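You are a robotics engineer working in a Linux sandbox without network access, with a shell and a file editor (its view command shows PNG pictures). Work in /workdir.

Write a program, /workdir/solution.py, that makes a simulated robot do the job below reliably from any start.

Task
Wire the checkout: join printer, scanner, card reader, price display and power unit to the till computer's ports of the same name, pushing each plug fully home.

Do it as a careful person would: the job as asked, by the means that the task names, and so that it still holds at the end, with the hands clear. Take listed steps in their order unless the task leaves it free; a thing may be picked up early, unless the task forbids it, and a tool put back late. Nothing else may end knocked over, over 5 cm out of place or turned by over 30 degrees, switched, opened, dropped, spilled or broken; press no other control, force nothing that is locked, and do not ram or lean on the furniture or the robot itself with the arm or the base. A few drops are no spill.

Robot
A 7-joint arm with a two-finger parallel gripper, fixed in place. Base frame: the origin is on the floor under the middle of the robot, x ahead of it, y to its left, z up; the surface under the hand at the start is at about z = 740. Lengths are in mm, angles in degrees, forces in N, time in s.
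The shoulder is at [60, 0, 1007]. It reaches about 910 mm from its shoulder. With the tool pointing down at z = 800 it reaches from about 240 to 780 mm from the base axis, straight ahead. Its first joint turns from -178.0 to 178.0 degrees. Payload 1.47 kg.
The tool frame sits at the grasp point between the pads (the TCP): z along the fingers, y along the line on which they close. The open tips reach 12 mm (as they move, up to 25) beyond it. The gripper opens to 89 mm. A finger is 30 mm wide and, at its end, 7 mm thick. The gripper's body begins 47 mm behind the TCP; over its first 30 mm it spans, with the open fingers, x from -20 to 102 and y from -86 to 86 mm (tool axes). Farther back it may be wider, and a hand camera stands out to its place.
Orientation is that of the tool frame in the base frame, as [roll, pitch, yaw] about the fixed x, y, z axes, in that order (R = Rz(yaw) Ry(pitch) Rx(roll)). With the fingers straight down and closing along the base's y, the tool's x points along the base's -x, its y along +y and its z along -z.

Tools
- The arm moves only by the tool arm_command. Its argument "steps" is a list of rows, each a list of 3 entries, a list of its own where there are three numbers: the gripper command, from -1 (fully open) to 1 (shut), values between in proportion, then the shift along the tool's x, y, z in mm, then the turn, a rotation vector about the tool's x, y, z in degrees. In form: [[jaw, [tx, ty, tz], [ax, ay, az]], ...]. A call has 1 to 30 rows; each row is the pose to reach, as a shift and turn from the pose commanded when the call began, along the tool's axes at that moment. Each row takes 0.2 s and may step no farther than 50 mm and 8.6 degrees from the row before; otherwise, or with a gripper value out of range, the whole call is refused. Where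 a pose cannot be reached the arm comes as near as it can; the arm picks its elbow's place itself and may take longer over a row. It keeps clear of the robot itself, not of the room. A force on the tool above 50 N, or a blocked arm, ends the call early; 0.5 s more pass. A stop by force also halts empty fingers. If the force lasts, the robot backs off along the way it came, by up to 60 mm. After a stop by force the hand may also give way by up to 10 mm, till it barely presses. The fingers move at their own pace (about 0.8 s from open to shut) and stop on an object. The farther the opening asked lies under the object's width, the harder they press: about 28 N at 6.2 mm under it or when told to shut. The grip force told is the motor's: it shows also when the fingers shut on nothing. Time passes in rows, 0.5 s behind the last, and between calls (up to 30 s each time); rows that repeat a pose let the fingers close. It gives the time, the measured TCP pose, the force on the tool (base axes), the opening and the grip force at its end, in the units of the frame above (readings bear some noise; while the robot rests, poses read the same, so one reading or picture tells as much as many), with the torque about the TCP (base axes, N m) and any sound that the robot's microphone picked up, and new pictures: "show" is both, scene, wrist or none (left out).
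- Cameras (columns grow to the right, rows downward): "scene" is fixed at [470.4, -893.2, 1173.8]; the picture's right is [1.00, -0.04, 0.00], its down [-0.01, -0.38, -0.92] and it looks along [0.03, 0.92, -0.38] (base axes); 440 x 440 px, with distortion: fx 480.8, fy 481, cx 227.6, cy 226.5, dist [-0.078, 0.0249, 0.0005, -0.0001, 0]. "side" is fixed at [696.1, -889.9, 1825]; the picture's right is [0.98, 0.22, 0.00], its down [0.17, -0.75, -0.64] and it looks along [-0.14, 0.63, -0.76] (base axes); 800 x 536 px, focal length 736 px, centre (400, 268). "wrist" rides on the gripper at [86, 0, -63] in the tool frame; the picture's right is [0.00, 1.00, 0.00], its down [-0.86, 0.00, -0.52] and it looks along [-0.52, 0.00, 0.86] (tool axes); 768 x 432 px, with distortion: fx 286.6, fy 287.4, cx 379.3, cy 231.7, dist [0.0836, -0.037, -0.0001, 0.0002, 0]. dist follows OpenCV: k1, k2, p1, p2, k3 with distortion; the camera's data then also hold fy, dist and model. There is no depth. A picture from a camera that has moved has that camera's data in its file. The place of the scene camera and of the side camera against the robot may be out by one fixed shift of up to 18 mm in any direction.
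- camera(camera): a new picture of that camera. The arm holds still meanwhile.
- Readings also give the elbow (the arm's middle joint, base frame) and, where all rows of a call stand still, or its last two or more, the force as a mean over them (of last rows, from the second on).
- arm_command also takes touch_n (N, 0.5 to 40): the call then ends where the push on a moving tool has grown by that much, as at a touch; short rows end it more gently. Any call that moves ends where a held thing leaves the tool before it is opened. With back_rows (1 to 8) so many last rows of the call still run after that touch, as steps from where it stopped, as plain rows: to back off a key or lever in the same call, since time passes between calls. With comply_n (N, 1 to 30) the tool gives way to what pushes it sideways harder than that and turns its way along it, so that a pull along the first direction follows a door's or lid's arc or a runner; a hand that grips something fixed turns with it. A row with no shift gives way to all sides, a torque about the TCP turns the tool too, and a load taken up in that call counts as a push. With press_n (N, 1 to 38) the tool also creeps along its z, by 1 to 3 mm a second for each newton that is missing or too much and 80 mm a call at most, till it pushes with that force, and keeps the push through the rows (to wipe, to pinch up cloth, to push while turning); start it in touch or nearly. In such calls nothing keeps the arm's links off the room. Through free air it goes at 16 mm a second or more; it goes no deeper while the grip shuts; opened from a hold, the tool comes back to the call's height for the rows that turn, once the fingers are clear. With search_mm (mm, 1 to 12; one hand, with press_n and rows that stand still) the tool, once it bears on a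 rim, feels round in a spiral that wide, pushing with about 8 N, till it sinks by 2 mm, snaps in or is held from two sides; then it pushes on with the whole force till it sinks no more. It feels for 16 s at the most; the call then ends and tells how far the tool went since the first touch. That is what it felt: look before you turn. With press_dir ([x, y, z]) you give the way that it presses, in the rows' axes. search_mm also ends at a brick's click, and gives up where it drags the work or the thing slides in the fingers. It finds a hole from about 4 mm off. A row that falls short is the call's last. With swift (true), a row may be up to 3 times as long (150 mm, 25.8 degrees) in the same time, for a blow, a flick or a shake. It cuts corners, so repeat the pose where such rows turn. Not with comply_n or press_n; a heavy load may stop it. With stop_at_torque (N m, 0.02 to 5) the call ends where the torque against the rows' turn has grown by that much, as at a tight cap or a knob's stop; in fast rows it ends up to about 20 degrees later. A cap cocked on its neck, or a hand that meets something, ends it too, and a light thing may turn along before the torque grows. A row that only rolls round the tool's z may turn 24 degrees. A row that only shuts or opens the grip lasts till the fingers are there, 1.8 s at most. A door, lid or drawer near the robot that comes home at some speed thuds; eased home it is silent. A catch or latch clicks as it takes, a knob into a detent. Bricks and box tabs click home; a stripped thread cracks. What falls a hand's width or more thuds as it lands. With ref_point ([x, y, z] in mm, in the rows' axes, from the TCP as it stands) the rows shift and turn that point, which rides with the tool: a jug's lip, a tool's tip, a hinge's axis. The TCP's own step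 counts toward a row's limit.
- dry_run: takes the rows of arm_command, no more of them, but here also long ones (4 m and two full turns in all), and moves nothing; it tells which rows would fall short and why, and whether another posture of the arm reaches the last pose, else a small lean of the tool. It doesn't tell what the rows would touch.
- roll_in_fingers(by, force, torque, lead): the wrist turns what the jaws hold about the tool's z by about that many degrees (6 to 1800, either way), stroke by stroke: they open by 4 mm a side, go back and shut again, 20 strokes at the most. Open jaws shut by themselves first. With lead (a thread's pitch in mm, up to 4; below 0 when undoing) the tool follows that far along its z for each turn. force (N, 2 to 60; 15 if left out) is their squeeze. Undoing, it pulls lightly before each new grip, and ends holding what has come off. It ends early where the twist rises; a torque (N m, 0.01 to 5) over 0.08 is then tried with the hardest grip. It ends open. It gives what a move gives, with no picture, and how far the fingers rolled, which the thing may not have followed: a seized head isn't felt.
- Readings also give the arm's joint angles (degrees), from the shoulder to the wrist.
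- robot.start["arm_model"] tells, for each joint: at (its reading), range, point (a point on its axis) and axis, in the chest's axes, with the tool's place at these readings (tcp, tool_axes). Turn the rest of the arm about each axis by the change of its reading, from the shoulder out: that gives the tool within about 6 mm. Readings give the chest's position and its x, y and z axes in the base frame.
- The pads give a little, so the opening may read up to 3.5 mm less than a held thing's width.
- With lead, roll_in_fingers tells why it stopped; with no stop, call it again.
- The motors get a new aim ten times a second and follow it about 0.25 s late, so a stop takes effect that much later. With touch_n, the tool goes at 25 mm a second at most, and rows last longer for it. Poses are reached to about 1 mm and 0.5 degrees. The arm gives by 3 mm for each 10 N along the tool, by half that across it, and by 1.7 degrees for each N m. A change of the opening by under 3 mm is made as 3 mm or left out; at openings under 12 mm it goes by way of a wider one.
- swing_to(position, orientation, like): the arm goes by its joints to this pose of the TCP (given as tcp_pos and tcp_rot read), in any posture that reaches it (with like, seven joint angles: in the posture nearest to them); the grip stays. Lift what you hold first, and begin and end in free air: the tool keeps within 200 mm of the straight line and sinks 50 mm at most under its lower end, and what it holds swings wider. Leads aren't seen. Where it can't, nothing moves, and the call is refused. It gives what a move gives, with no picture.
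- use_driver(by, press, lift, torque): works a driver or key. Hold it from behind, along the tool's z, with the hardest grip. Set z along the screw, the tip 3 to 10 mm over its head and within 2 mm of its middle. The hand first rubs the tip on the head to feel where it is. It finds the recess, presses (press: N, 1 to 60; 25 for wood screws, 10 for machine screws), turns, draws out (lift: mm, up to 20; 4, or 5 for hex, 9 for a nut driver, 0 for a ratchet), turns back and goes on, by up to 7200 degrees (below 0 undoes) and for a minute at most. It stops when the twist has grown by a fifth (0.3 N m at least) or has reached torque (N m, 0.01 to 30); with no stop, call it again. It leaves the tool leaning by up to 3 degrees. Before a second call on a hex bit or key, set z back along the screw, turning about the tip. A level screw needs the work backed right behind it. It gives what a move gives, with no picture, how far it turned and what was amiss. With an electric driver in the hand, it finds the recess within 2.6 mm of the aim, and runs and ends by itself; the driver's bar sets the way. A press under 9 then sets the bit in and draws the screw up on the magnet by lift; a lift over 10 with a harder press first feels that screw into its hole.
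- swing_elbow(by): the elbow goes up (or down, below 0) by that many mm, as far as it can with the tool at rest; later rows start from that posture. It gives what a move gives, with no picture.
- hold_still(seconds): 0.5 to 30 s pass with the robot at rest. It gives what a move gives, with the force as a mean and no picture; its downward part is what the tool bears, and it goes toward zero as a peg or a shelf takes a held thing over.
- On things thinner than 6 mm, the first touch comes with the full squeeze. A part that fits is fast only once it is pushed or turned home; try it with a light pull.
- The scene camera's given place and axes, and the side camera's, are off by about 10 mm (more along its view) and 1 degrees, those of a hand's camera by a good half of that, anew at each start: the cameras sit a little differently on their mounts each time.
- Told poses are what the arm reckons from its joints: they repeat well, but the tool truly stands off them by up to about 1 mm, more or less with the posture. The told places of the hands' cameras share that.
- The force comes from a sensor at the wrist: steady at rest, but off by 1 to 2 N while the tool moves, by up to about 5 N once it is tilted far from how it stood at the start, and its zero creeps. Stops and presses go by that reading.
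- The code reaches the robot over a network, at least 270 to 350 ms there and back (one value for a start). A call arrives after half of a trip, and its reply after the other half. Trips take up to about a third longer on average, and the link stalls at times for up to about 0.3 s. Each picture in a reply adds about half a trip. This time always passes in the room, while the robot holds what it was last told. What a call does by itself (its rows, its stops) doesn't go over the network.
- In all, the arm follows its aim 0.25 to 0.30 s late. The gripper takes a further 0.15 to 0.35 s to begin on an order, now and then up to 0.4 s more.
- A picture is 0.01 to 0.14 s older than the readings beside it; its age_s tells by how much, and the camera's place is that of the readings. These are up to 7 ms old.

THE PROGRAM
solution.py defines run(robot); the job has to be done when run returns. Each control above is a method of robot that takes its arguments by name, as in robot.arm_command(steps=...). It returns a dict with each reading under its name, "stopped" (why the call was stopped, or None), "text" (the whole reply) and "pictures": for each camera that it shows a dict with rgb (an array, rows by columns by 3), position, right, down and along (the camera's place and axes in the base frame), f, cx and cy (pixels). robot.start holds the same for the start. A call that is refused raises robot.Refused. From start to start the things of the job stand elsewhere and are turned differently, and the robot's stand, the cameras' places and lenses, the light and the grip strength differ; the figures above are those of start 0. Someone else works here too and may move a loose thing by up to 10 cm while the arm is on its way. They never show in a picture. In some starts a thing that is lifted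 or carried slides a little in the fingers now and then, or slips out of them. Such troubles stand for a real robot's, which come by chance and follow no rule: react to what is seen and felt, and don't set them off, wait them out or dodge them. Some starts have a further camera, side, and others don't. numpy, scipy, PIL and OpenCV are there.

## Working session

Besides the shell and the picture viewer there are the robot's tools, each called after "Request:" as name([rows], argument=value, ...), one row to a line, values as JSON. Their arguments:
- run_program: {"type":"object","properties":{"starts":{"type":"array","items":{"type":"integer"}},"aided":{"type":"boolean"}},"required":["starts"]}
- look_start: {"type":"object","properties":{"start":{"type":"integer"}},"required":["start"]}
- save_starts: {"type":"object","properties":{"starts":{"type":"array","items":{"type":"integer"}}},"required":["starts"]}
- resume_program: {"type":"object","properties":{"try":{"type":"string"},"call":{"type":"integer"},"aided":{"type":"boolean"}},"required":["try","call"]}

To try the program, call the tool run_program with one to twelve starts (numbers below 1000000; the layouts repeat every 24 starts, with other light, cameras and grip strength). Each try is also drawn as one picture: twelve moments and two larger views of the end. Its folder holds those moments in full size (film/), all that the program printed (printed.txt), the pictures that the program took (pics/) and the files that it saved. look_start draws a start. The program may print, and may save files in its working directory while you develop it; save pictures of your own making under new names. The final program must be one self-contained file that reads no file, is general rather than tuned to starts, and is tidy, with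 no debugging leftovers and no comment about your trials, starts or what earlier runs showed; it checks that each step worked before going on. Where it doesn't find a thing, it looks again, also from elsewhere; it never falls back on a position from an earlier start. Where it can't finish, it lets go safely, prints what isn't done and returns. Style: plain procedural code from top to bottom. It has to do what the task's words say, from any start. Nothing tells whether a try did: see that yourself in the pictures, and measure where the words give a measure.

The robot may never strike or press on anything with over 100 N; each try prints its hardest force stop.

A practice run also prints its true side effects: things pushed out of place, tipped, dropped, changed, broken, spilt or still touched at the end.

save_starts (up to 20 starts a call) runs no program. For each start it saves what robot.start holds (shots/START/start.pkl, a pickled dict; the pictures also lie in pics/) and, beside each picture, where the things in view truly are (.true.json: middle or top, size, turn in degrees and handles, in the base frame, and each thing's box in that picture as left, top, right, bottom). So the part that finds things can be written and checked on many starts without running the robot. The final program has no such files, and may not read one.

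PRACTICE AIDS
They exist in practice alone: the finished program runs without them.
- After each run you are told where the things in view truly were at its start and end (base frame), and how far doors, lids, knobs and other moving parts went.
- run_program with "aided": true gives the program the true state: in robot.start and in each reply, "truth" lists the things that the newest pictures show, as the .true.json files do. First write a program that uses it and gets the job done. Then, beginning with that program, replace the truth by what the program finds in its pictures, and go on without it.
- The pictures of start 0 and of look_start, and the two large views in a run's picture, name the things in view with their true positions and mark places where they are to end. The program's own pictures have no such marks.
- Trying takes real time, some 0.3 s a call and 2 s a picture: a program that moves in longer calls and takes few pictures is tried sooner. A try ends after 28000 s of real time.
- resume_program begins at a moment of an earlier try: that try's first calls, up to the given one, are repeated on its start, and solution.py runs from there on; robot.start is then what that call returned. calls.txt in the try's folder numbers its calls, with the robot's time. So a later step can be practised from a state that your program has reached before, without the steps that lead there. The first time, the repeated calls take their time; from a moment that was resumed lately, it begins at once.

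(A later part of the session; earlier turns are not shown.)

View /workdir/tmp/w_b.png

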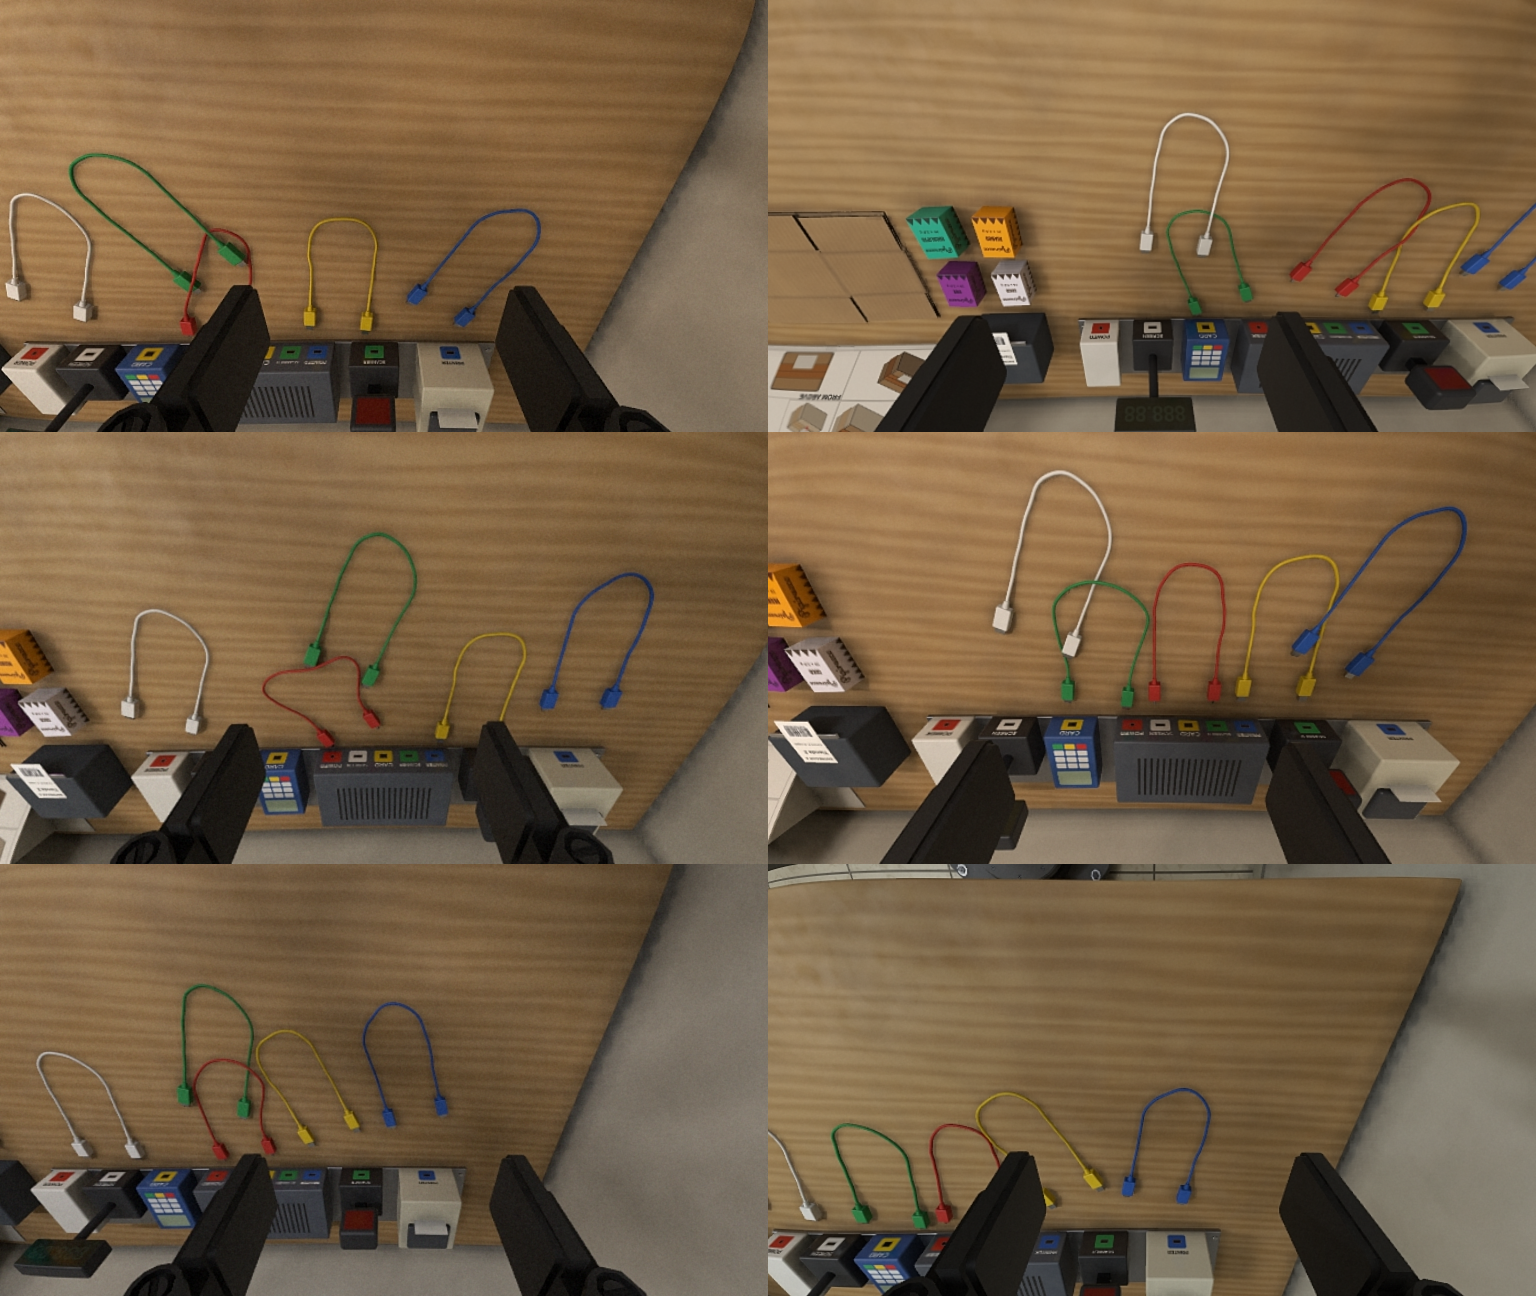

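```bash
cd /workdir; python3 -c "
import cv2, numpy as np, json, glob, pickle
ims=[cv2.imread(f'shots/{i}/pics/000_wrist.png')[60:] for i in range(12,24)]
ims=[cv2.resize(i,None,fx=0.8,fy=0.8,interpolation=cv2.INTER_AREA) for i in ims]
cv2.imwrite(f'tmp/w_c.png',np.vstack([np.hstack(ims[k:k+3]) for k in (0,3,6,9)]))
names=set()
for i in range(24):
    th={}
    for f in glob.glob(f'shots/{i}/pics/*.true.json'):
        for t in json.load(open(f))['things']:
            th[(t['name'],tuple(t['centre']))]=t
            names.add(t['name'])
    d=pickle.load(open(f'shots/{i}/start.pkl','rb'))
    s=''
    for c in ['white','green','red','yellow','blue']:
        s+=' '+c[0]+':'
        for k,t in sorted(th.items(),key=lambda kv:kv[0][1][1]):
            if k[0]==c+' plug': s+='(%d,%d,%d|%d,%d)'%(*t['centre'],t['yaw']+90,t['tilt'])
    print(i,s)
print(names)
print(set((t['name'],tuple(t['size'])) for t in th.values() if 'size' in t))
"
```

```text
0  w:(616,-390,746|33,90)(563,-310,746|33,90) g:(526,-127,746|-2,90)(528,-31,747|-12,89) r:(684,-5,746|7,90)(671,90,746|7,90) y:(657,-50,746|0,90)(660,45,746|8,90) b:(550,131,746|-31,90)(599,213,746|-31,90)
1  w:(598,-210,746|9,90)(583,-115,746|9,90) g:(561,-48,746|16,90)(536,43,747|19,88) r:(656,-9,746|-8,90)(669,86,746|-6,90) y:(591,139,747|24,89)(573,233,746|22,90) b:(645,313,746|-5,90)(654,409,746|-5,90)
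2  w:(630,-451,746|-18,90)(660,-360,746|-18,90) g:(649,-242,746|0,90)(648,-146,746|0,90) r:(670,-72,746|7,90)(672,25,746|4,90) y:(588,-37,746|21,90)(549,51,746|23,90) b:(561,141,746|4,90)(554,237,746|4,90)
3  w:(636,-426,746|9,90)(621,-332,746|9,90) g:(595,-274,746|-28,90)(640,-189,746|-28,90) r:(609,-128,746|-12,90)(621,-33,746|-7,90) y:(660,55,746|17,90)(632,147,746|17,90) b:(679,218,746|33,90)(627,299,746|33,90)
4  w:(519,-347,746|-14,90)(542,-254,746|-14,90) g:(518,-177,746|-14,90)(541,-83,746|-14,90) r:(661,-231,746|9,90)(646,-137,746|9,90) y:(638,40,746|9,90)(623,135,746|9,90) b:(639,201,746|10,90)(622,295,746|10,90)
5  w:(643,-205,746|-21,90)(674,-116,746|-11,90) g:(651,-65,746|-13,90)(652,29,746|0,90) r:(636,130,746|5,90)(627,225,746|5,90) y:(646,274,746|-18,90)(676,366,746|-18,90) b:(560,348,747|3,90)(550,433,746|6,90)
6  w:(592,-402,746|-28,90)(637,-318,746|-28,90) g:(577,-132,746|33,90)(524,-52,747|33,90) r:(673,-161,746|-9,90)(688,-66,746|-9,90) y:(655,46,746|-7,90)(667,142,746|-7,90) b:(603,225,746|-31,90)(652,308,746|-31,90)
7  w:(533,-285,746|-6,90)(543,-190,747|-6,89) g:(682,-194,746|21,90)(648,-105,746|21,90) r:(600,-19,746|-24,90)(635,70,746|-27,90) y:(671,137,746|5,90)(664,233,746|5,90) b:(584,262,746|-22,90)(620,351,746|-22,90)
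8  w:(612,-450,746|-24,90)(651,-362,746|-24,90) g:(516,-142,746|-24,90)(555,-54,746|-24,90) r:(691,-140,746|29,90)(646,-55,746|28,90) y:(675,71,746|-6,90)(685,167,746|-6,90) b:(604,238,746|1,90)(601,334,746|1,90)
9  w:(538,-202,746|-24,90)(577,-114,746|-24,90) g:(661,-131,746|-8,90)(674,-36,746|-8,90) r:(662,9,746|1,90)(660,105,746|1,90) y:(652,149,746|2,90)(649,245,746|2,90) b:(570,222,747|-23,89)(607,311,746|-23,90)
10  w:(661,-375,746|-3,90)(665,-279,746|-3,90) g:(541,-143,746|-17,90)(569,-51,746|-17,90) r:(671,-120,746|8,90)(658,-25,746|8,90) y:(633,51,746|22,90)(597,141,746|22,90) b:(590,209,746|16,90)(564,302,746|16,90)
11  w:(637,-346,746|-12,90)(657,-252,746|-12,90) g:(662,-163,746|-10,90)(678,-69,746|-10,90) r:(663,-24,746|-10,90)(680,71,746|-10,90) y:(627,158,746|26,90)(585,244,746|26,90) b:(600,301,746|-11,90)(619,395,746|-11,90)
12  w:(624,-338,746|-31,90)(672,-255,746|-31,90) g:(604,-166,747|35,89)(550,-87,746|35,90) r:(681,-12,746|-3,90)(685,84,746|-3,90) y:(593,6,746|15,90)(568,99,746|15,90) b:(663,301,746|-12,90)(683,395,746|-12,90)
13  w:(601,-376,746|-6,90)(610,-281,746|-6,90) g:(532,-132,746|-17,90)(574,-40,746|-16,90) r:(647,-100,746|-11,90)(664,-8,746|-4,90) y:(628,72,746|30,90)(595,163,746|27,90) b:(613,241,746|19,90)(582,331,746|19,90)
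14  w:(607,-397,746|-15,90)(633,-304,746|-15,90) g:(576,-137,746|32,90)(525,-55,747|32,89) r:(641,-73,746|-7,90)(654,22,746|-7,90) y:(611,64,746|-6,90)(621,159,746|-6,90) b:(640,207,746|-26,90)(682,294,746|-26,90)
15  w:(639,-243,746|20,90)(606,-152,746|20,90) g:(571,-109,746|0,90)(571,-13,746|0,90) r:(678,-94,746|21,90)(643,-4,746|21,90) y:(626,103,746|14,90)(603,196,746|14,90) b:(624,256,746|4,90)(618,352,746|4,90)
16  w:(573,-435,746|-24,90)(612,-347,746|-24,90) g:(607,-153,746|28,90)(562,-69,747|28,90) r:(683,-112,746|8,90)(669,-17,746|8,90) y:(684,67,746|9,90)(669,161,746|9,90) b:(617,115,746|14,90)(595,208,746|13,90)
17  w:(637,-456,746|-18,90)(666,-364,746|-18,90) g:(607,-234,746|12,90)(583,-140,746|11,90) r:(659,-117,746|32,90)(611,-33,746|30,90) y:(685,103,746|2,90)(682,199,746|2,90) b:(584,132,746|8,90)(571,227,746|8,90)
18  w:(564,-313,746|19,90)(532,-223,746|19,90) g:(627,-245,746|20,90)(594,-155,746|20,90) r:(671,-176,746|11,90)(653,-82,746|11,90) y:(579,-52,746|20,90)(545,38,746|20,90) b:(554,219,746|-8,90)(567,314,746|-8,90)
19  w:(670,-262,746|14,90)(647,-169,746|14,90) g:(637,-105,746|3,90)(632,-9,746|3,90) r:(670,-54,746|6,90)(657,41,746|7,90) y:(684,130,746|33,90)(632,211,746|33,90) b:(642,316,746|-7,90)(654,412,746|-7,90)
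20  w:(564,-420,746|3,90)(559,-324,746|3,90) g:(668,-231,746|-11,90)(687,-137,746|-11,90) r:(610,-69,746|-15,90)(644,22,746|-19,90) y:(555,-16,747|3,90)(555,76,746|-1,90) b:(625,116,746|10,90)(608,210,746|10,90)
21  w:(587,-306,746|8,90)(574,-211,746|7,90) g:(652,-250,746|16,90)(623,-159,746|16,90) r:(658,-109,746|-2,90)(662,-13,746|-2,90) y:(641,44,746|-27,90)(684,129,746|-27,90) b:(640,213,746|-3,90)(645,309,746|-3,90)
22  w:(670,-359,746|28,90)(624,-275,746|28,90) g:(558,-189,746|-32,90)(607,-108,746|-29,90) r:(626,-54,746|-8,90)(633,40,746|-1,90) y:(627,96,746|-15,90)(652,188,746|-15,90) b:(623,262,746|-20,90)(657,352,746|-20,90)
23  w:(654,-350,746|-9,90)(666,-254,746|-6,90) g:(626,-189,746|20,90)(618,-88,746|25,90) r:(627,-3,746|-8,90)(640,92,746|-8,90) y:(588,136,746|0,90)(567,230,746|2,90) b:(527,283,746|34,90)(519,387,746|31,90)
{'green plug', 'white plug', 'yellow plug', 'white lead', 'blue plug', 'red plug', 'red lead', 'orange gum box', 'green lead', 'blue lead', 'yellow lead'}
{('green plug', (19.0, 13.0, 51.0)), ('red plug', (19.0, 13.0, 52.0)), ('white plug', (19.0, 13.0, 51.0)), ('blue plug', (19.0, 13.0, 51.0)), ('yellow plug', (19.0, 13.0, 55.0))}
```

View /workdir/tmp/w_c.png

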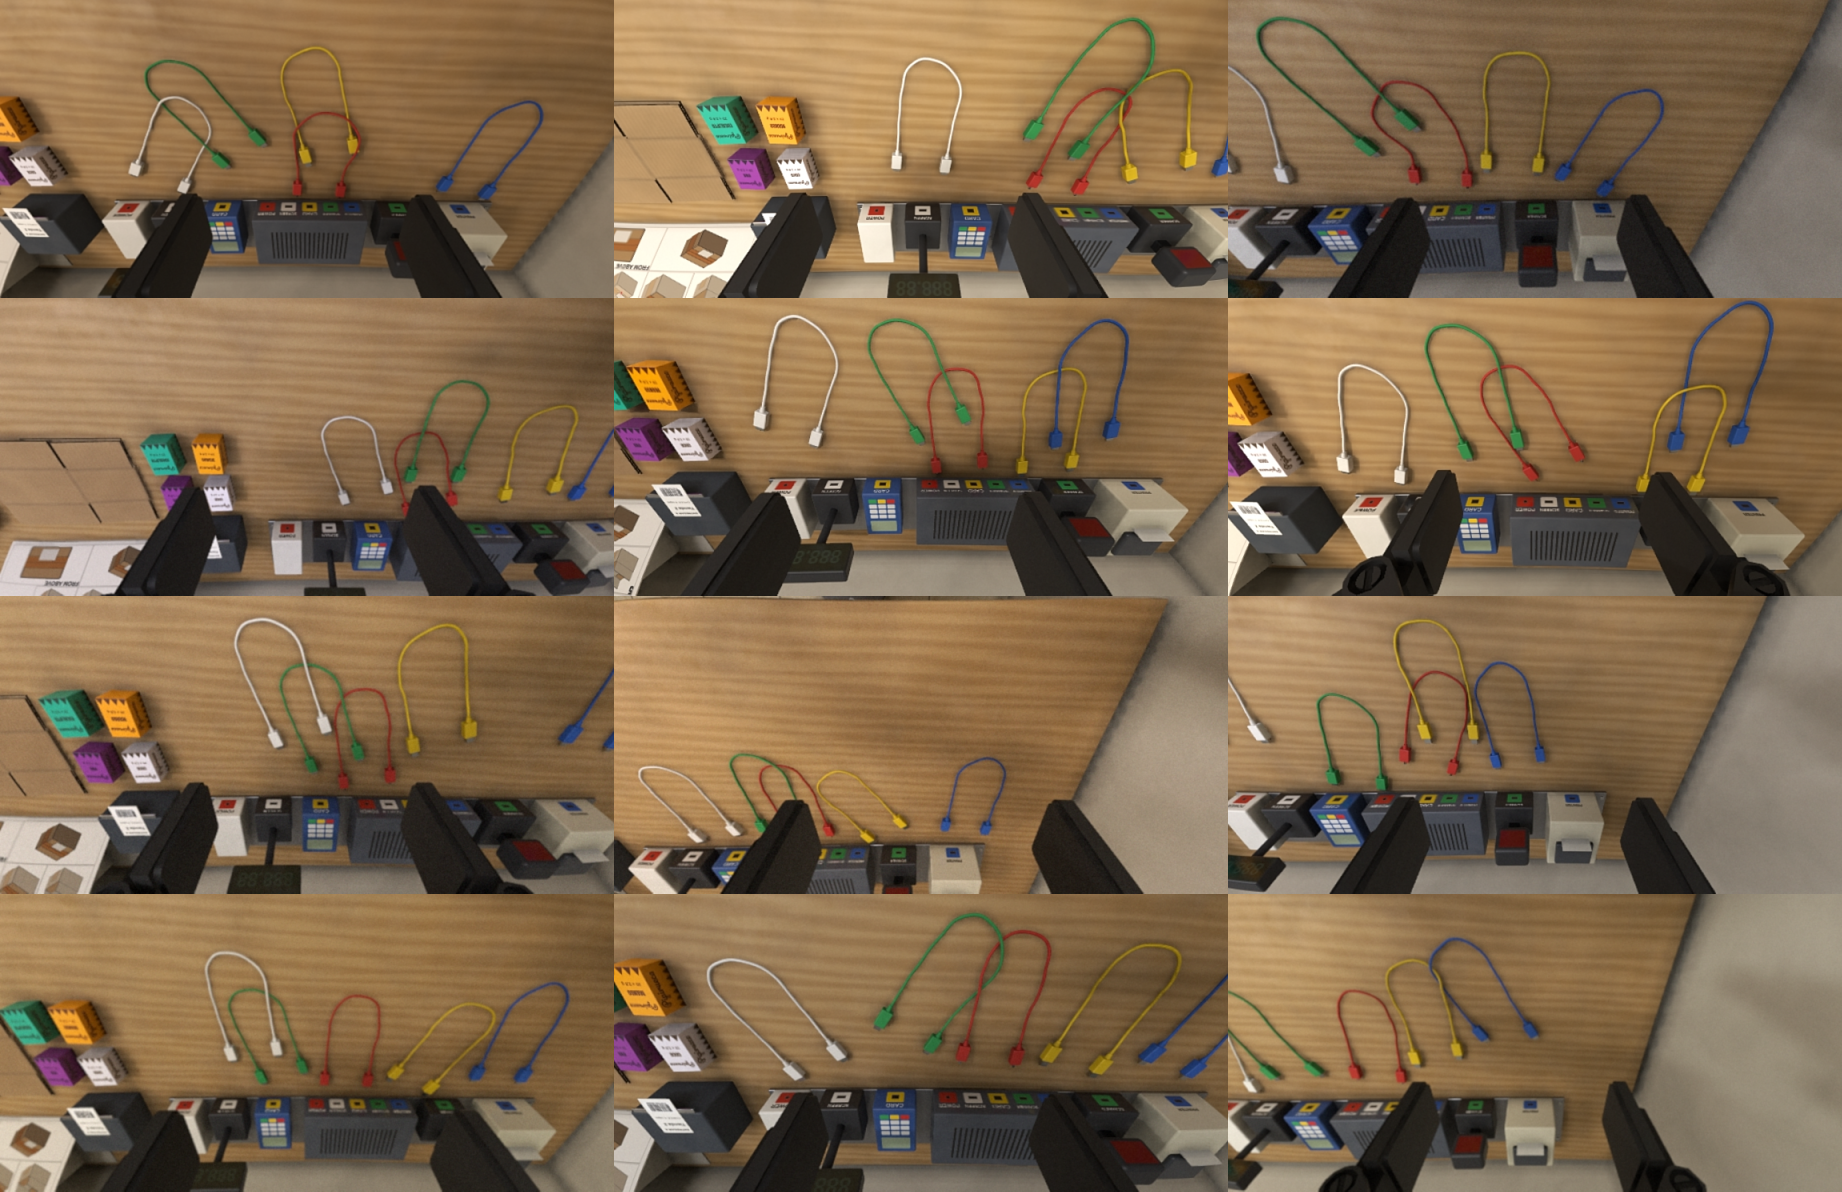

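```bash
cd /workdir; cat > solution.py <<'EOF'
import numpy as np, cv2, os, pickle, sys
from scipy.spatial.transform import Rotation as Rot

def pose(r):
    return np.array(r['tcp_pos'],float), Rot.from_euler('xyz', r['tcp_rot'], degrees=True).as_matrix()
def hand(yaw=0, tilt=0):
    return (Rot.from_euler('z', yaw, degrees=True)*Rot.from_euler('y', -tilt, degrees=True)).as_matrix() @ np.diag([-1.,1,-1])
S={}
def move(robot,p,R,jaw,step=40,**kw):
    p0,R0=pose(S['r'])
    d=R0.T@(np.array(p)-p0); w=Rot.from_matrix(R0.T@R).as_rotvec(degrees=True)
    n=int(max(1,np.ceil(np.linalg.norm(d)/step),np.ceil(np.linalg.norm(w)/7)))
    rows=[[jaw,(d*k/n).tolist(),(w*k/n).tolist()] for k in range(1,n+1)]
    S['r']=robot.arm_command(steps=rows,**kw)
    print(np.round(p,1),'->',S['r']['tcp_pos'],S['r']['tcp_rot'],S['r']['stopped'],S['r']['clock'],S['r']['joint angles'],S['r']['contact_force'],S['r']['grip_width'])
    return S['r']
def run(robot):
    print(os.getcwd(), os.listdir('.'), os.path.exists('/workdir/shots'), sys.version)
    S['r']=robot.start
    L=[]
    r=move(robot,[560,-300,900],hand(),-1,show='wrist'); L.append(r)
    print(r['text']); print(r.keys())
    for y in (-300,-150,0,150,300):
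        r=move(robot,[660,y,850],hand(0,15),-1); 
        r=robot.camera(camera='wrist'); L.append(r)
    print(r['text']); print(r.keys())
    for y in (300,220,140,60,-20,-100,-170,-240,-310):
        r=move(robot,[690,y,800],hand(0,15),-1,show='wrist'); L.append(r)
    r=move(robot,[600,-310,800],hand(0,0),-1,show='wrist'); L.append(r)
    r=move(robot,[563,-310,775],hand(33,0),0,show='both'); L.append(r)
    pickle.dump(L,open('L.pkl','wb'))
EOF
```

```text
(no output)
```

Request:
run_program(starts=[0], aided=true)

```text
start 0: the program ran to its end; ended at 34 s after 22 calls; force stops 0; side effects: none; picture: runs/003_start0/film.png
truly, at the start (base frame, mm): blue lead middle [473.0, 233.0, 743.0]; blue plug middle [599.0, 213.0, 746.0], turned -121.0 degrees; blue plug middle [550.0, 131.0, 746.0], turned -121.0 degrees; green lead middle [409.0, -72.0, 743.0]; green plug middle [528.0, -31.0, 747.0], turned -102.0 degrees; green plug middle [526.0, -127.0, 746.0], turned -92.0 degrees; yellow lead middle [538.0, -3.0, 743.0]; yellow plug middle [660.0, 45.0, 746.0], turned -82.0 degrees; yellow plug middle [657.0, -50.0, 746.0], turned -90.0 degrees; white lead middle [491.0, -415.0, 743.0]; white plug middle [563.0, -310.0, 746.0], turned -57.0 degrees; white plug middle [616.0, -390.0, 746.0], turned -57.0 degrees; red lead middle [559.0, 29.0, 744.0]; red plug middle [671.0, 90.0, 746.0], turned -83.0 degrees; red plug middle [684.0, -5.0, 746.0], turned -83.0 degrees; orange gum box middle [508.0, -560.0, 758.0], turned -92.0 degrees
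truly, at the end (base frame, mm): blue lead middle [473.0, 233.0, 743.0]; blue plug middle [599.0, 213.0, 746.0], turned -121.0 degrees; blue plug middle [550.0, 131.0, 746.0], turned -121.0 degrees; green lead middle [409.0, -72.0, 743.0]; green plug middle [528.0, -31.0, 747.0], turned -102.0 degrees; green plug middle [526.0, -127.0, 746.0], turned -92.0 degrees; yellow lead middle [538.0, -3.0, 743.0]; yellow plug middle [660.0, 45.0, 746.0], turned -82.0 degrees; yellow plug middle [657.0, -50.0, 746.0], turned -90.0 degrees; white lead middle [491.0, -415.0, 743.0]; white plug middle [563.0, -310.0, 746.0], turned -57.0 degrees; white plug middle [616.0, -390.0, 746.0], turned -57.0 degrees; red lead middle [559.0, 29.0, 744.0]; red plug middle [671.0, 90.0, 746.0], turned -83.0 degrees; red plug middle [684.0, -5.0, 746.0], turned -83.0 degrees; white gum box middle [610.0, -560.0, 758.0], turned -88.0 degrees
'tcp_rot', 'contact_force', 'moment', 'grip_width', 'grasp_force', 'joint angles', 'elbow', "joints allow a turn about the tool's z of", 'chest position', 'chest axes', 'truth', 'pictures'])
[ 660 -300  850] -> [659.6, -299.6, 848.8] [-179.9, 14.7, -180.0] None 4.4 [-43.0, 38.4, 18.5, 89.1, -6.5, 41.2, 154.9] [0.1, -0.4, -0.1] 89.0
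[ 660 -150  850] -> [660.3, -151.1, 850.1] [-179.9, 14.9, -180.0] None 7.2 [-31.9, 28.2, 18.6, 105.7, -8.4, 33.2, 170.1] [-0.1, -0.1, 0.2] 89.0
[660   0 850] -> [660.0, 0.7, 850.3] [179.9, 15.4, 180.0] None 9.4 [8.1, 23.6, -8.4, 111.5, 6.5, 29.8, 175.6] [-0.1, 0.2, 0.2] 89.0
[660 150 850] -> [659.6, 150.9, 850.2] [-179.9, 14.9, -179.8] None 11.6 [52.8, 35.0, -42.8, 104.4, 30.9, 37.5, 175.4] [0.0, -0.1, 0.2] 89.0
[660 300 850] -> [660.6, 299.8, 850.4] [-179.8, 15.0, 179.9] None 13.6 [76.2, 70.4, -78.3, 84.1, 70.1, 66.1, 175.6] [0.0, -0.6, 0.4] 89.0
taken
dict_keys(['stopped', 'text', 'taken', 'truth', 'pictures'])
[690 300 800] -> [690.3, 299.4, 799.5] [-180.0, 14.9, 179.9] None 15.2 [69.8, 78.4, -77.3, 76.2, 76.6, 65.9, 175.8] [-0.5, -0.1, 0.8] 89.0
[690 220 800] -> [690.5, 221.2, 799.2] [179.6, 14.9, 179.9] None 17.4 [69.5, 75.9, -77.4, 86.8, 79.3, 64.2, 164.4] [-0.3, -0.3, 0.3] 89.0
[690 140 800] -> [689.9, 140.2, 800.8] [-179.9, 15.0, -180.0] None 19.1 [66.7, 74.0, -77.8, 93.8, 81.1, 63.5, 154.1] [0.0, -0.3, 0.6] 89.0
[690  60 800] -> [690.2, 60.0, 800.2] [180.0, 15.0, -180.0] None 20.6 [61.0, 72.5, -77.6, 97.4, 82.6, 63.5, 144.5] [-0.2, -0.2, 0.7] 89.0
[690 -20 800] -> [690.6, -20.1, 799.5] [-179.9, 15.0, 179.9] None 22.3 [53.4, 71.7, -77.2, 98.0, 83.8, 64.2, 135.9] [0.1, -0.5, 0.4] 89.0
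[ 690 -100  800] -> [690.4, -101.1, 800.5] [179.7, 15.0, 180.0] None 23.8 [43.7, 71.5, -76.9, 95.7, 84.6, 66.2, 128.3] [-0.3, -0.4, 0.4] 89.0
[ 690 -170  800] -> [689.4, -169.6, 799.7] [-179.7, 14.9, -179.9] None 25.3 [34.7, 72.2, -76.3, 91.6, 84.7, 67.6, 123.4] [0.1, -0.4, 0.2] 89.0
[ 690 -240  800] -> [690.2, -239.7, 799.8] [179.8, 15.4, -179.9] None 26.8 [24.0, 73.2, -75.3, 84.9, 85.4, 69.6, 119.3] [0.0, -0.3, 0.3] 89.0
[ 690 -310  800] -> [690.2, -309.4, 800.7] [-180.0, 15.0, 180.0] None 28.9 [11.8, 74.4, -73.1, 74.4, 83.5, 71.1, 118.2] [-0.2, -0.5, 0.2] 89.0
[ 600 -310  800] -> [600.8, -311.0, 799.9] [180.0, 0.0, -180.0] None 31.3 [16.3, 74.6, -79.0, 82.5, 73.1, 81.5, 116.5] [-0.1, 0.1, 0.1] 89.0
[ 563 -310  775] -> [562.8, -309.0, 774.7] [179.8, -0.3, -147.0] None 33.2 [20.0, 72.7, -76.2, 92.7, 72.5, 76.1, 78.6] [-0.2, -0.1, 0.2] 44.2
```

```bash
cd /workdir; ls runs/003_start0 runs/003_start0/pics; head -22 runs/003_start0/printed.txt; cat runs/003_start0/calls.txt | cut -c1-200 | head -5; python3 -c "
import cv2, numpy as np, pickle
L=pickle.load(open('runs/003_start0/L.pkl','rb'))
ims=[r['pictures']['wrist']['rgb'][::-1,::-1,::-1] for r in L]
print(len(ims))
cv2.imwrite('tmp/a.png',np.vstack([np.hstack(ims[k:k+2]) for k in (0,2,4)]))
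cv2.imwrite('tmp/b.png',np.vstack([np.hstack(ims[k:k+2]) for k in (7,9,11,13,15)]))
"
```

```text
runs/003_start0:
L.pkl
calls.txt
film
film.png
pics
printed.txt
solution.py

runs/003_start0/pics:
000_scene.json
000_scene.png
000_side.json
000_side.png
000_wrist.json
000_wrist.png
001_wrist.json
001_wrist.png
003_wrist.json
003_wrist.png
006_wrist.json
006_wrist.png
008_wrist.json
008_wrist.png
010_wrist.json
010_wrist.png
013_wrist.json
013_wrist.png
014_wrist.json
014_wrist.png
015_wrist.json
015_wrist.png
016_wrist.json
016_wrist.png
018_wrist.json
018_wrist.png
019_wrist.json
019_wrist.png
020_wrist.json
020_wrist.png
021_wrist.json
021_wrist.png
023_wrist.json
023_wrist.png
024_wrist.json
024_wrist.png
025_wrist.json
025_wrist.png
027_scene.json
027_scene.png
027_wrist.json
027_wrist.png
/workdir/runs/003_start0 ['.link', 'solution.py', 'printed.txt', 'pics'] True 3.13.15 (main, Aug  5 2026, 12:25:43) [GCC 15.3.0]
[ 560 -300  900] -> [559.3, -300.9, 900.7] [179.9, 0.1, -180.0] None 2.7 [-44.4, 25.8, 16.0, 94.7, -7.8, 60.6, 153.9] [-0.1, 0.2, 0.0] 89.0
clock: 2.7
tcp_pos: [559.3, -300.9, 900.7]
tcp_rot: [179.9, 0.1, -180.0]
contact_force: [-0.1, 0.2, 0.0]
moment: [-0.03, -0.02, 0.0]
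grip_width: 89.0
grasp_force: 0.1
joint angles: [-44.4, 25.8, 16.0, 94.7, -7.8, 60.6, 153.9]
elbow: [193.8, -110.9, 1249.0]
joints allow a turn about the tool's z of: [20.0, -360.0]
chest position: [0.2, 0.0, 1007.1]
chest axes: [[1.0, 0.0, 0.0], [0.0, 1.0, 0.0], [0.0, 0.0, 1.0]]
dict_keys(['stopped', 'text', 'clock', 'tcp_pos', 'tcp_rot', 'contact_force', 'moment', 'grip_width', 'grasp_force', 'joint angles', 'elbow', "joints allow a turn about the tool's z of", 'chest position', 'chest axes', 'truth', 'pictures'])
[ 660 -300  850] -> [659.6, -299.6, 848.8] [-179.9, 14.7, -180.0] None 4.4 [-43.0, 38.4, 18.5, 89.1, -6.5, 41.2, 154.9] [0.1, -0.4, -0.1] 89.0
[ 660 -150  850] -> [660.3, -151.1, 850.1] [-179.9, 14.9, -180.0] None 7.2 [-31.9, 28.2, 18.6, 105.7, -8.4, 33.2, 170.1] [-0.1, -0.1, 0.2] 89.0
[660   0 850] -> [660.0, 0.7, 850.3] [179.9, 15.4, 180.0] None 9.4 [8.1, 23.6, -8.4, 111.5, 6.5, 29.8, 175.6] [-0.1, 0.2, 0.2] 89.0
[660 150 850] -> [659.6, 150.9, 850.2] [-179.9, 14.9, -179.8] None 11.6 [52.8, 35.0, -42.8, 104.4, 30.9, 37.5, 175.4] [0.0, -0.1, 0.2] 89.0
[660 300 850] -> [660.6, 299.8, 850.4] [-179.8, 15.0, 179.9] None 13.6 [76.2, 70.4, -78.3, 84.1, 70.1, 66.1, 175.6] [0.0, -0.6, 0.4] 89.0
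taken
dict_keys(['stopped', 'text', 'taken', 'truth', 'pictures'])
1 2.7 s arm_command
2 4.4 s arm_command
3 4.7 s camera
4 7.2 s arm_command
5 7.5 s camera
17
```

View /workdir/tmp/a.png

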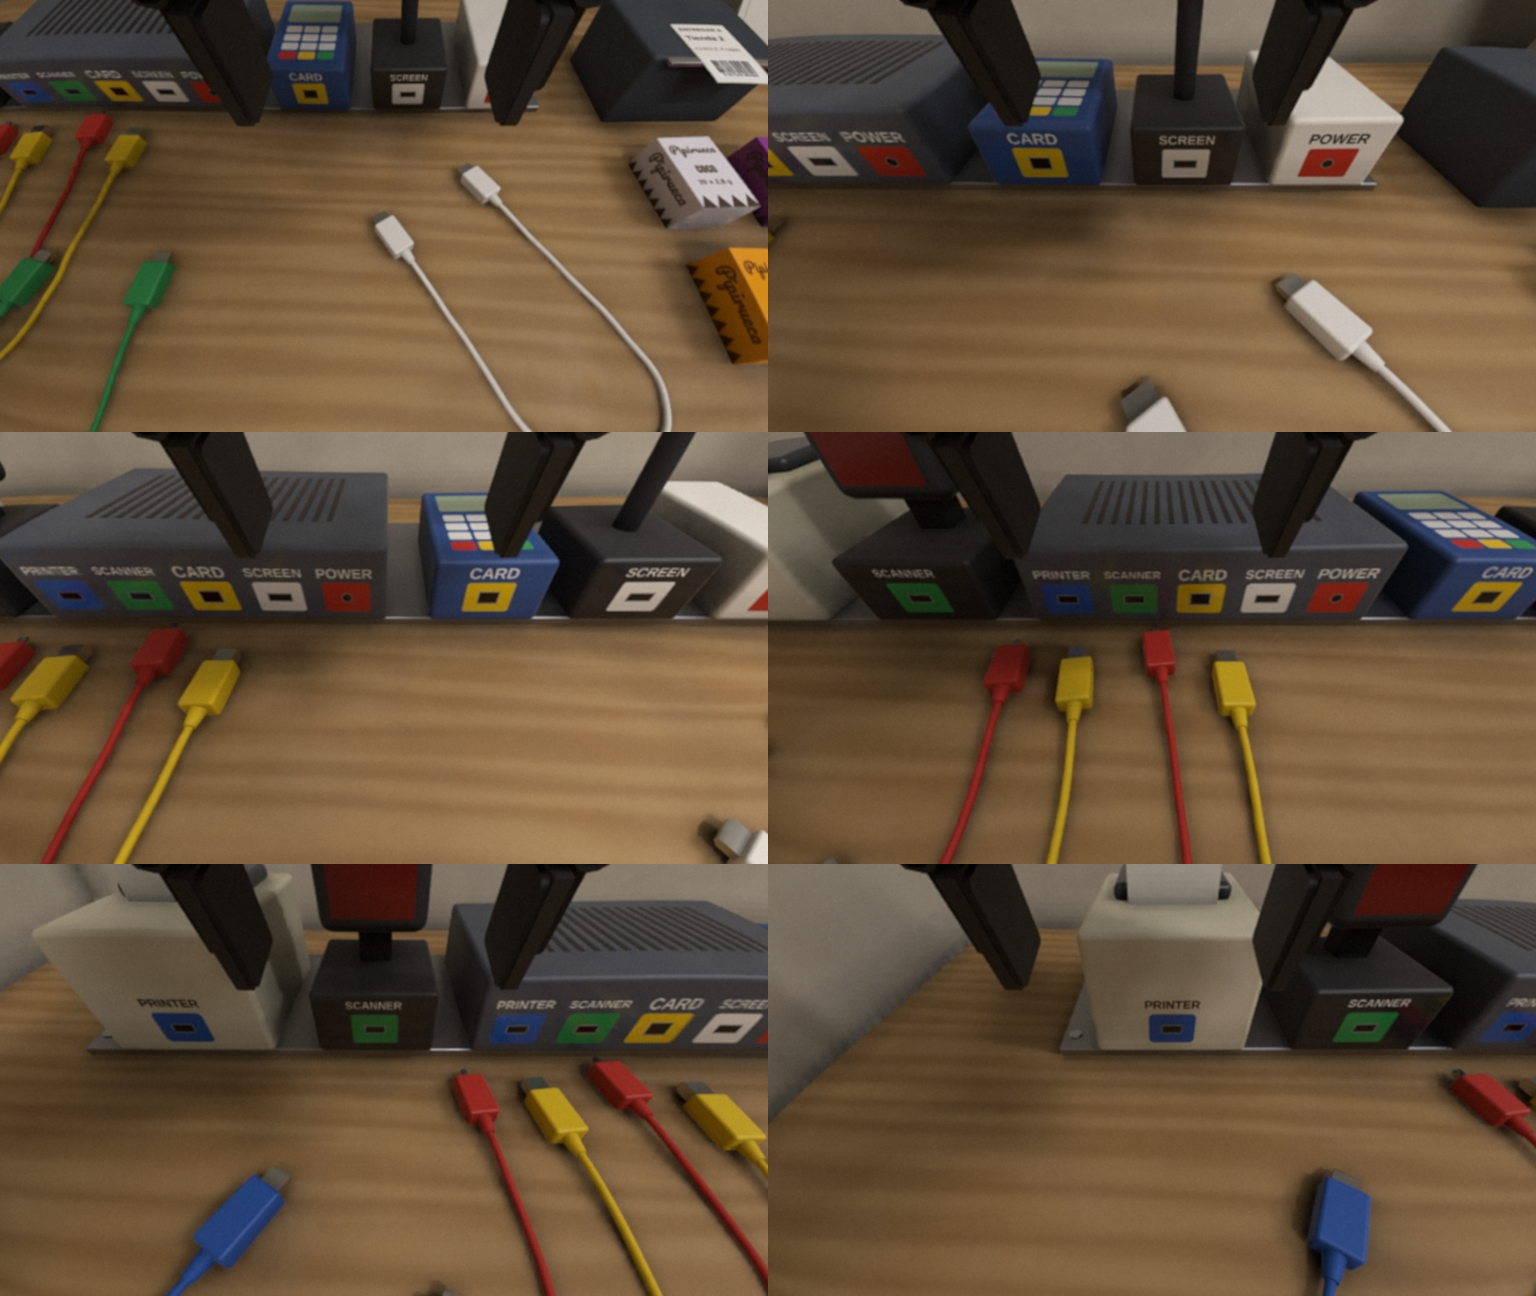

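View /workdir/tmp/b.png

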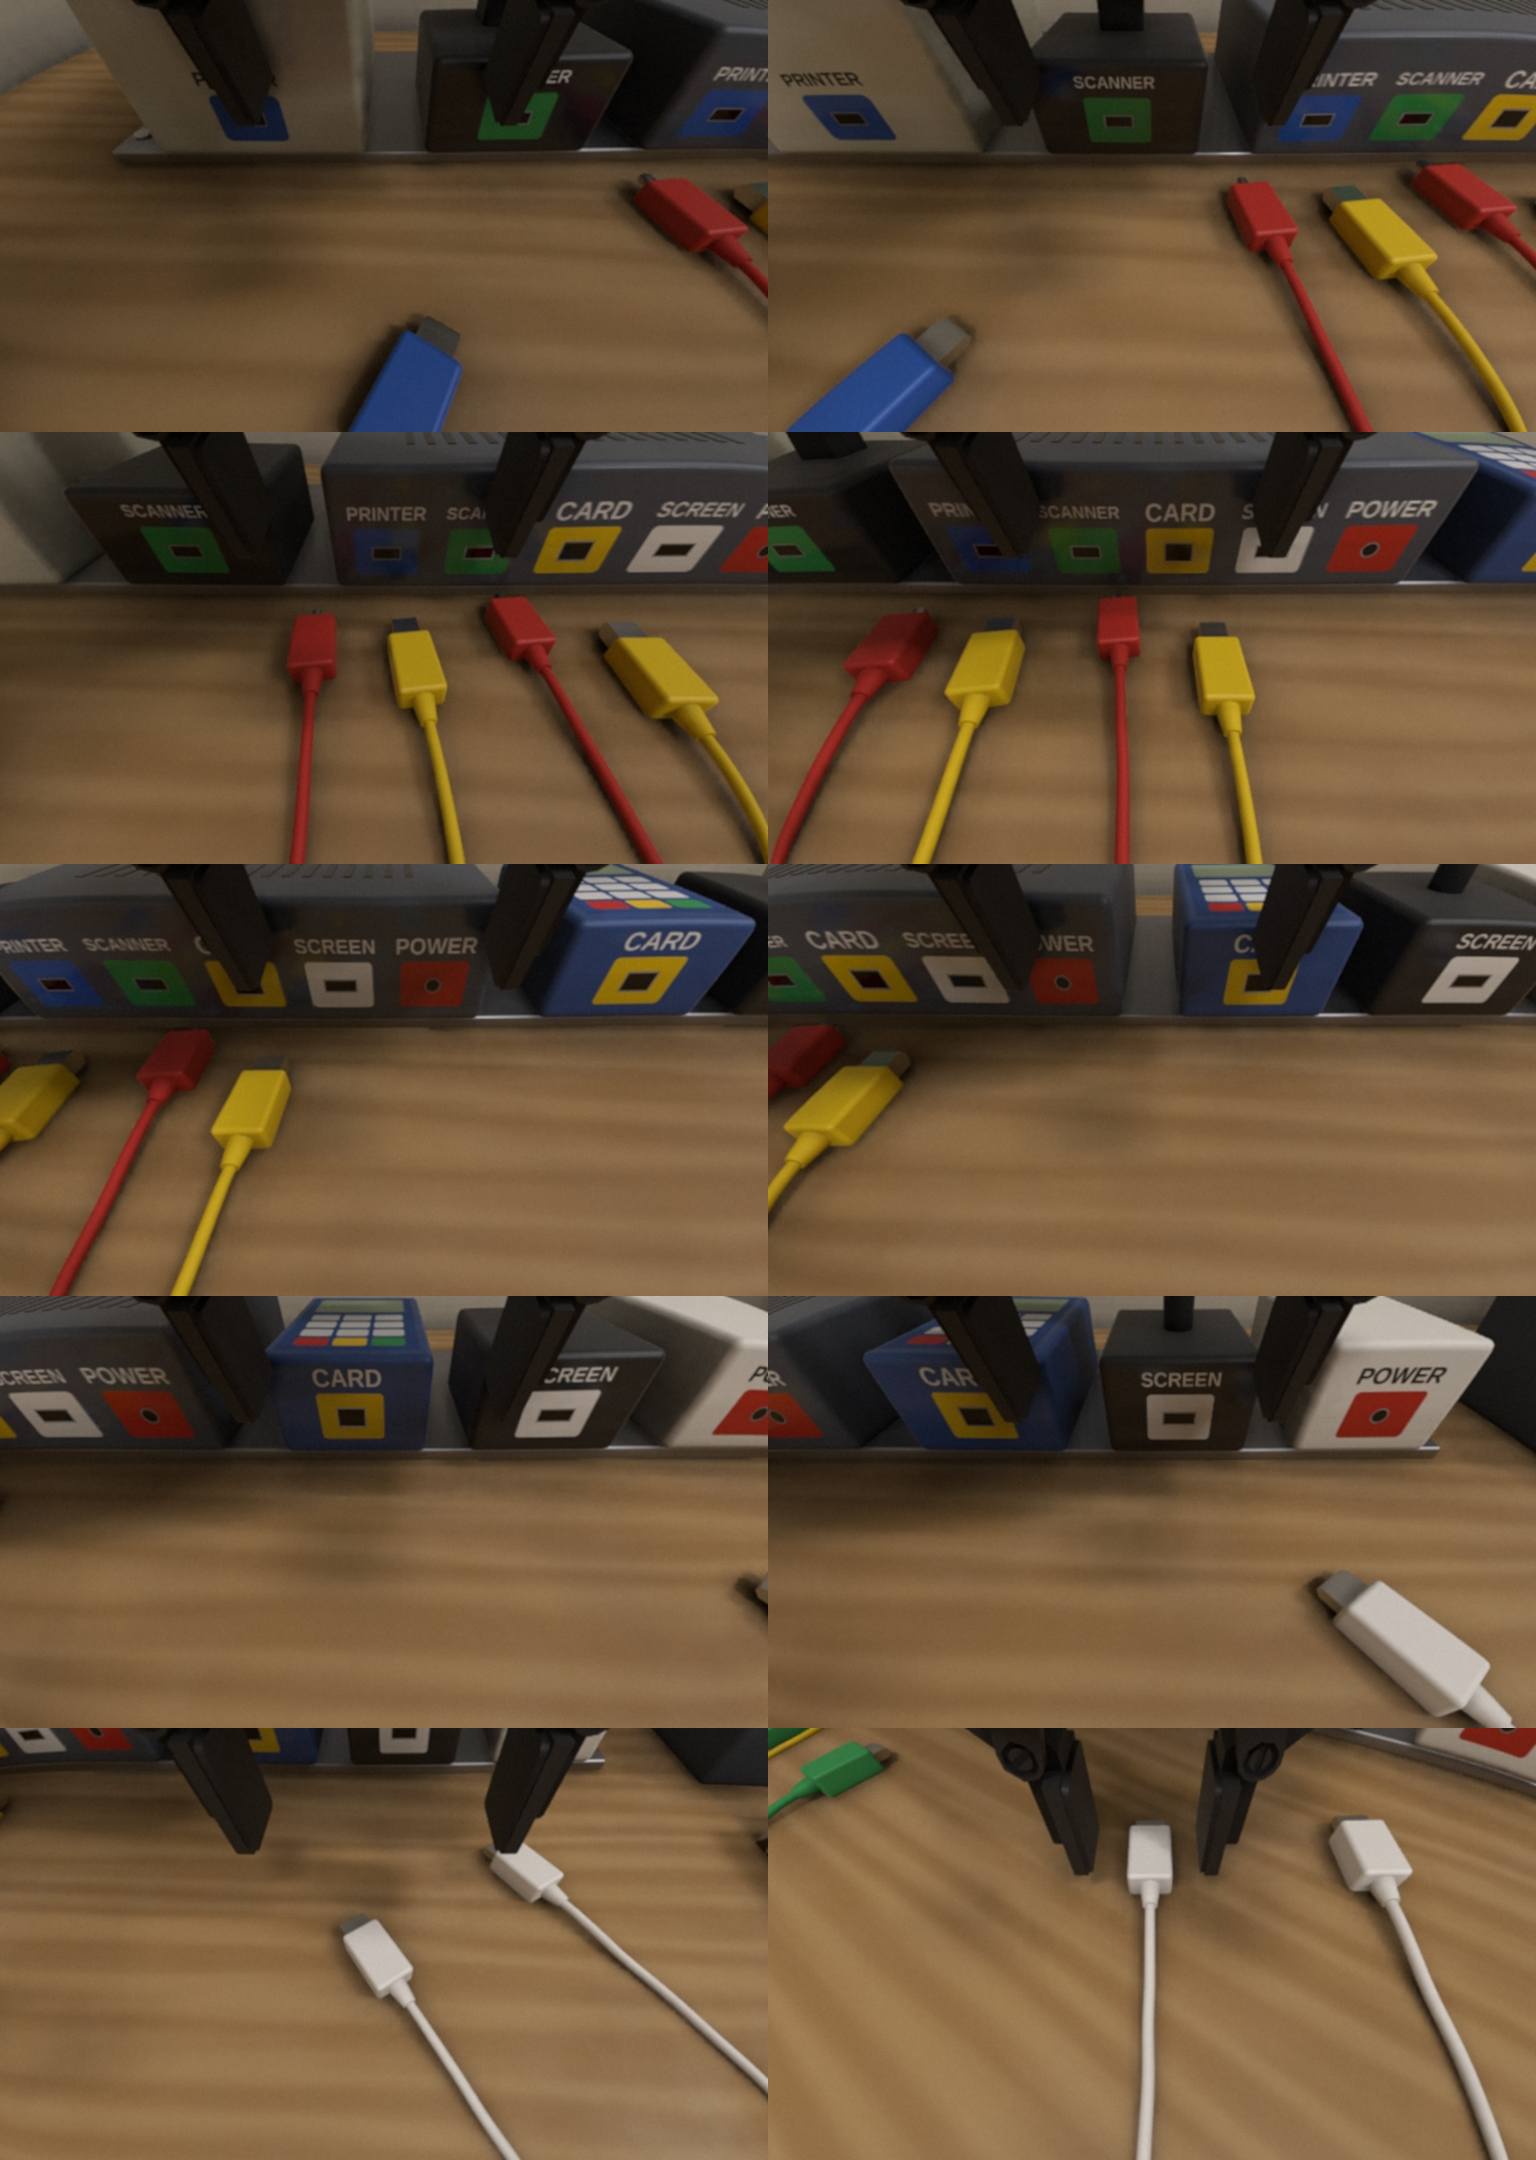

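```bash
cd /workdir; cat > dev.py <<'EOF'
import numpy as np, cv2, pickle, json
from scipy.spatial.transform import Rotation as Rot
from scipy.optimize import least_squares
def KD(p):
    return np.array([[p['f'],0,p['cx']],[0,p.get('fy',p['f']),p['cy']],[0,0,1.]]), np.array(p.get('dist',[0]*5),float)
def campose(p): return np.array(p['position'],float), np.array([p['right'],p['down'],p['along']],float).T
def proj(p,X,corr=None):
    c,R=campose(p)
    if corr is not None:
        c=c+R@corr[:3]; R=R@Rot.from_rotvec(corr[3:6],degrees=True).as_matrix()
    q=(np.asarray(X,float)-c)@R
    x=q[...,0]/q[...,2]; y=q[...,1]/q[...,2]; k1,k2,p1,p2,k3=p['dist']
    r2=x*x+y*y; g=1+k1*r2+k2*r2*r2
    return np.stack([p['f']*(x*g+2*p1*x*y+p2*(r2+2*x*x))+p['cx'],p['fy']*(y*g+p1*(r2+2*y*y)+2*p2*x*y)+p['cy']],-1)
def rect(p,o,u,v,w,h,s,corr=None):
    a,b=np.meshgrid((np.arange(w)-(w-1)/2)/s,(np.arange(h)-(h-1)/2)/s)
    X=np.array(o)+a[...,None]*np.array(u)+b[...,None]*np.array(v)
    m=proj(p,X,corr).astype(np.float32)
    return cv2.remap(p['rgb'],m[...,0],m[...,1],cv2.INTER_CUBIC)
EOF
python3 -c "
from dev import *
L=pickle.load(open('runs/003_start0/L.pkl','rb'))
P=[r['pictures']['wrist'] for r in L]
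for r in L:
    if 'tcp_pos' in r:
        R=Rot.from_euler('xyz',r['tcp_rot'],degrees=True).as_matrix(); c,Rc=campose(r['pictures']['wrist'])
        print(np.round(R.T@(c-r['tcp_pos']),2),np.round(Rot.from_matrix(R.T@Rc).as_euler('xyz',degrees=True),2),r['pictures']['wrist']['age_s'])
# hand picked hole centres (in the turned pictures)
obs={'scan':[(4,375,1029-864),(3,920-768,599-432),(5,1364-768,1028-864),(8,1120-768,121),(9,186,551-432)],
'tprint':[(2,71,596-432),(3,1067-768,599-432),(4,517,1029-864),(8,1317-768,119),(9,379,553-432),(11,56,985-864)],
'tpower':[(1,891-768,161),(2,346,597-432),(3,1336-768,598-432),(10,1369-768,549-432),(11,432,985-864),(12,1062-768,982-864),(13,150,1416-1296)],
'card':[(1,1040-768,163),(2,488,597-432),(11,641,981-864),(13,352,1417-1296)],
'screen':[(1,1185-768,164),(2,636,597-432),(13,556,1415-1296),(14,1179-768,1418-1296)],
'power':[(1,1326-768,163),(14,1380-768,1415-1296),(13,760,1415-1296)],
'print':[(4,183,1027-864),(5,1172-768,1029-864),(8,850-768,119)]}
names=list(obs)
def res(x):
    o=[]
    for i,n in enumerate(names):
        for k,u,v in obs[n]: o+=list(proj(P[k],x[6+3*i:9+3*i],x[:6])-[767-u,431-v])
    return np.r_[o,x[:3]/3]
s=least_squares(res,np.r_[np.zeros(6),np.tile([720,0,760],len(names))],loss='soft_l1')
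print(s.x[:6],np.round(s.fun,1))
for i,n in enumerate(names): print(n,np.round(s.x[6+3*i:9+3*i],1))
"
```

```text
[ 86.29   0.61 -64.85] [-3.107e+01  3.000e-02  8.997e+01] 0.019
[ 86.25   0.83 -64.76] [-3.107e+01  5.000e-02  8.997e+01] 0.031
[ 86.06   0.68 -64.7 ] [-3.114e+01  6.000e-02  8.996e+01] 0.036
[ 86.     0.79 -64.25] [-3.109e+01  7.000e-02  9.000e+01] 0.019
[ 85.9    0.7  -64.63] [-3.111e+01  3.000e-02  9.001e+01] 0.042
[ 85.93   0.71 -64.54] [-3.115e+01  7.000e-02  8.993e+01] 0.048
[ 86.19   0.94 -64.71] [-3.111e+01 -1.000e-02  8.998e+01] 0.021
[ 85.98   0.63 -65.  ] [-31.09   0.1   89.97] 0.036
[ 85.94   1.   -64.95] [-3.113e+01  3.000e-02  9.000e+01] 0.042
[ 85.9    0.6  -64.63] [-3.109e+01  2.000e-02  8.998e+01] 0.047
[ 86.4   1.  -64.8] [-3.106e+01  1.000e-02  8.997e+01] 0.03
[ 86.     0.89 -64.55] [-3.113e+01  3.000e-02  9.000e+01] 0.02
[ 0.08644959 -0.22374919  0.47710996 -0.65832844  0.07377     0.0315131 ] [-3.000e-01 -0.000e+00 -6.000e-01  7.000e-01 -3.000e-01 -1.000e-01
  8.000e-01 -1.000e-01  2.000e-01 -3.000e-01  5.000e-01  1.000e-01
 -9.000e-01  1.000e-01  5.000e-01  2.000e-01  6.000e-01 -7.000e-01
 -6.800e+00 -3.000e-01  3.000e-01  8.000e-01 -5.000e-01 -9.000e-01
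 -1.300e+00 -3.000e-01 -1.000e-01  7.000e-01  5.000e-01 -3.000e-01
 -2.000e-01  2.000e-01 -2.000e-01 -2.000e-01  1.300e+00  9.000e-01
 -4.000e-01 -2.000e-01 -2.000e+00 -3.000e-01  3.000e-01  1.000e-01
  8.000e-01  2.000e-01 -6.000e-01  3.000e-01 -3.000e+00  7.000e-01
  2.600e+00 -6.000e-01  1.000e-01 -0.000e+00 -2.000e-01  2.560e+01
 -5.000e-01  1.600e+00  1.975e+02 -1.530e+01 -1.100e+00 -7.000e-01
  4.000e-01 -3.000e-01  3.000e-01  8.000e-01  0.000e+00 -1.000e-01
  2.000e-01]
scan [722.9 159.6 769.3]
tprint [723.   62.  769.2]
tpower [ 722.8 -122.   769.6]
card [ 721.3 -220.2  770.6]
screen [ 724.2 -320.2  768.5]
power [  945.1  8781.3 -4018.5]
print [723.2 289.7 769. ]
```

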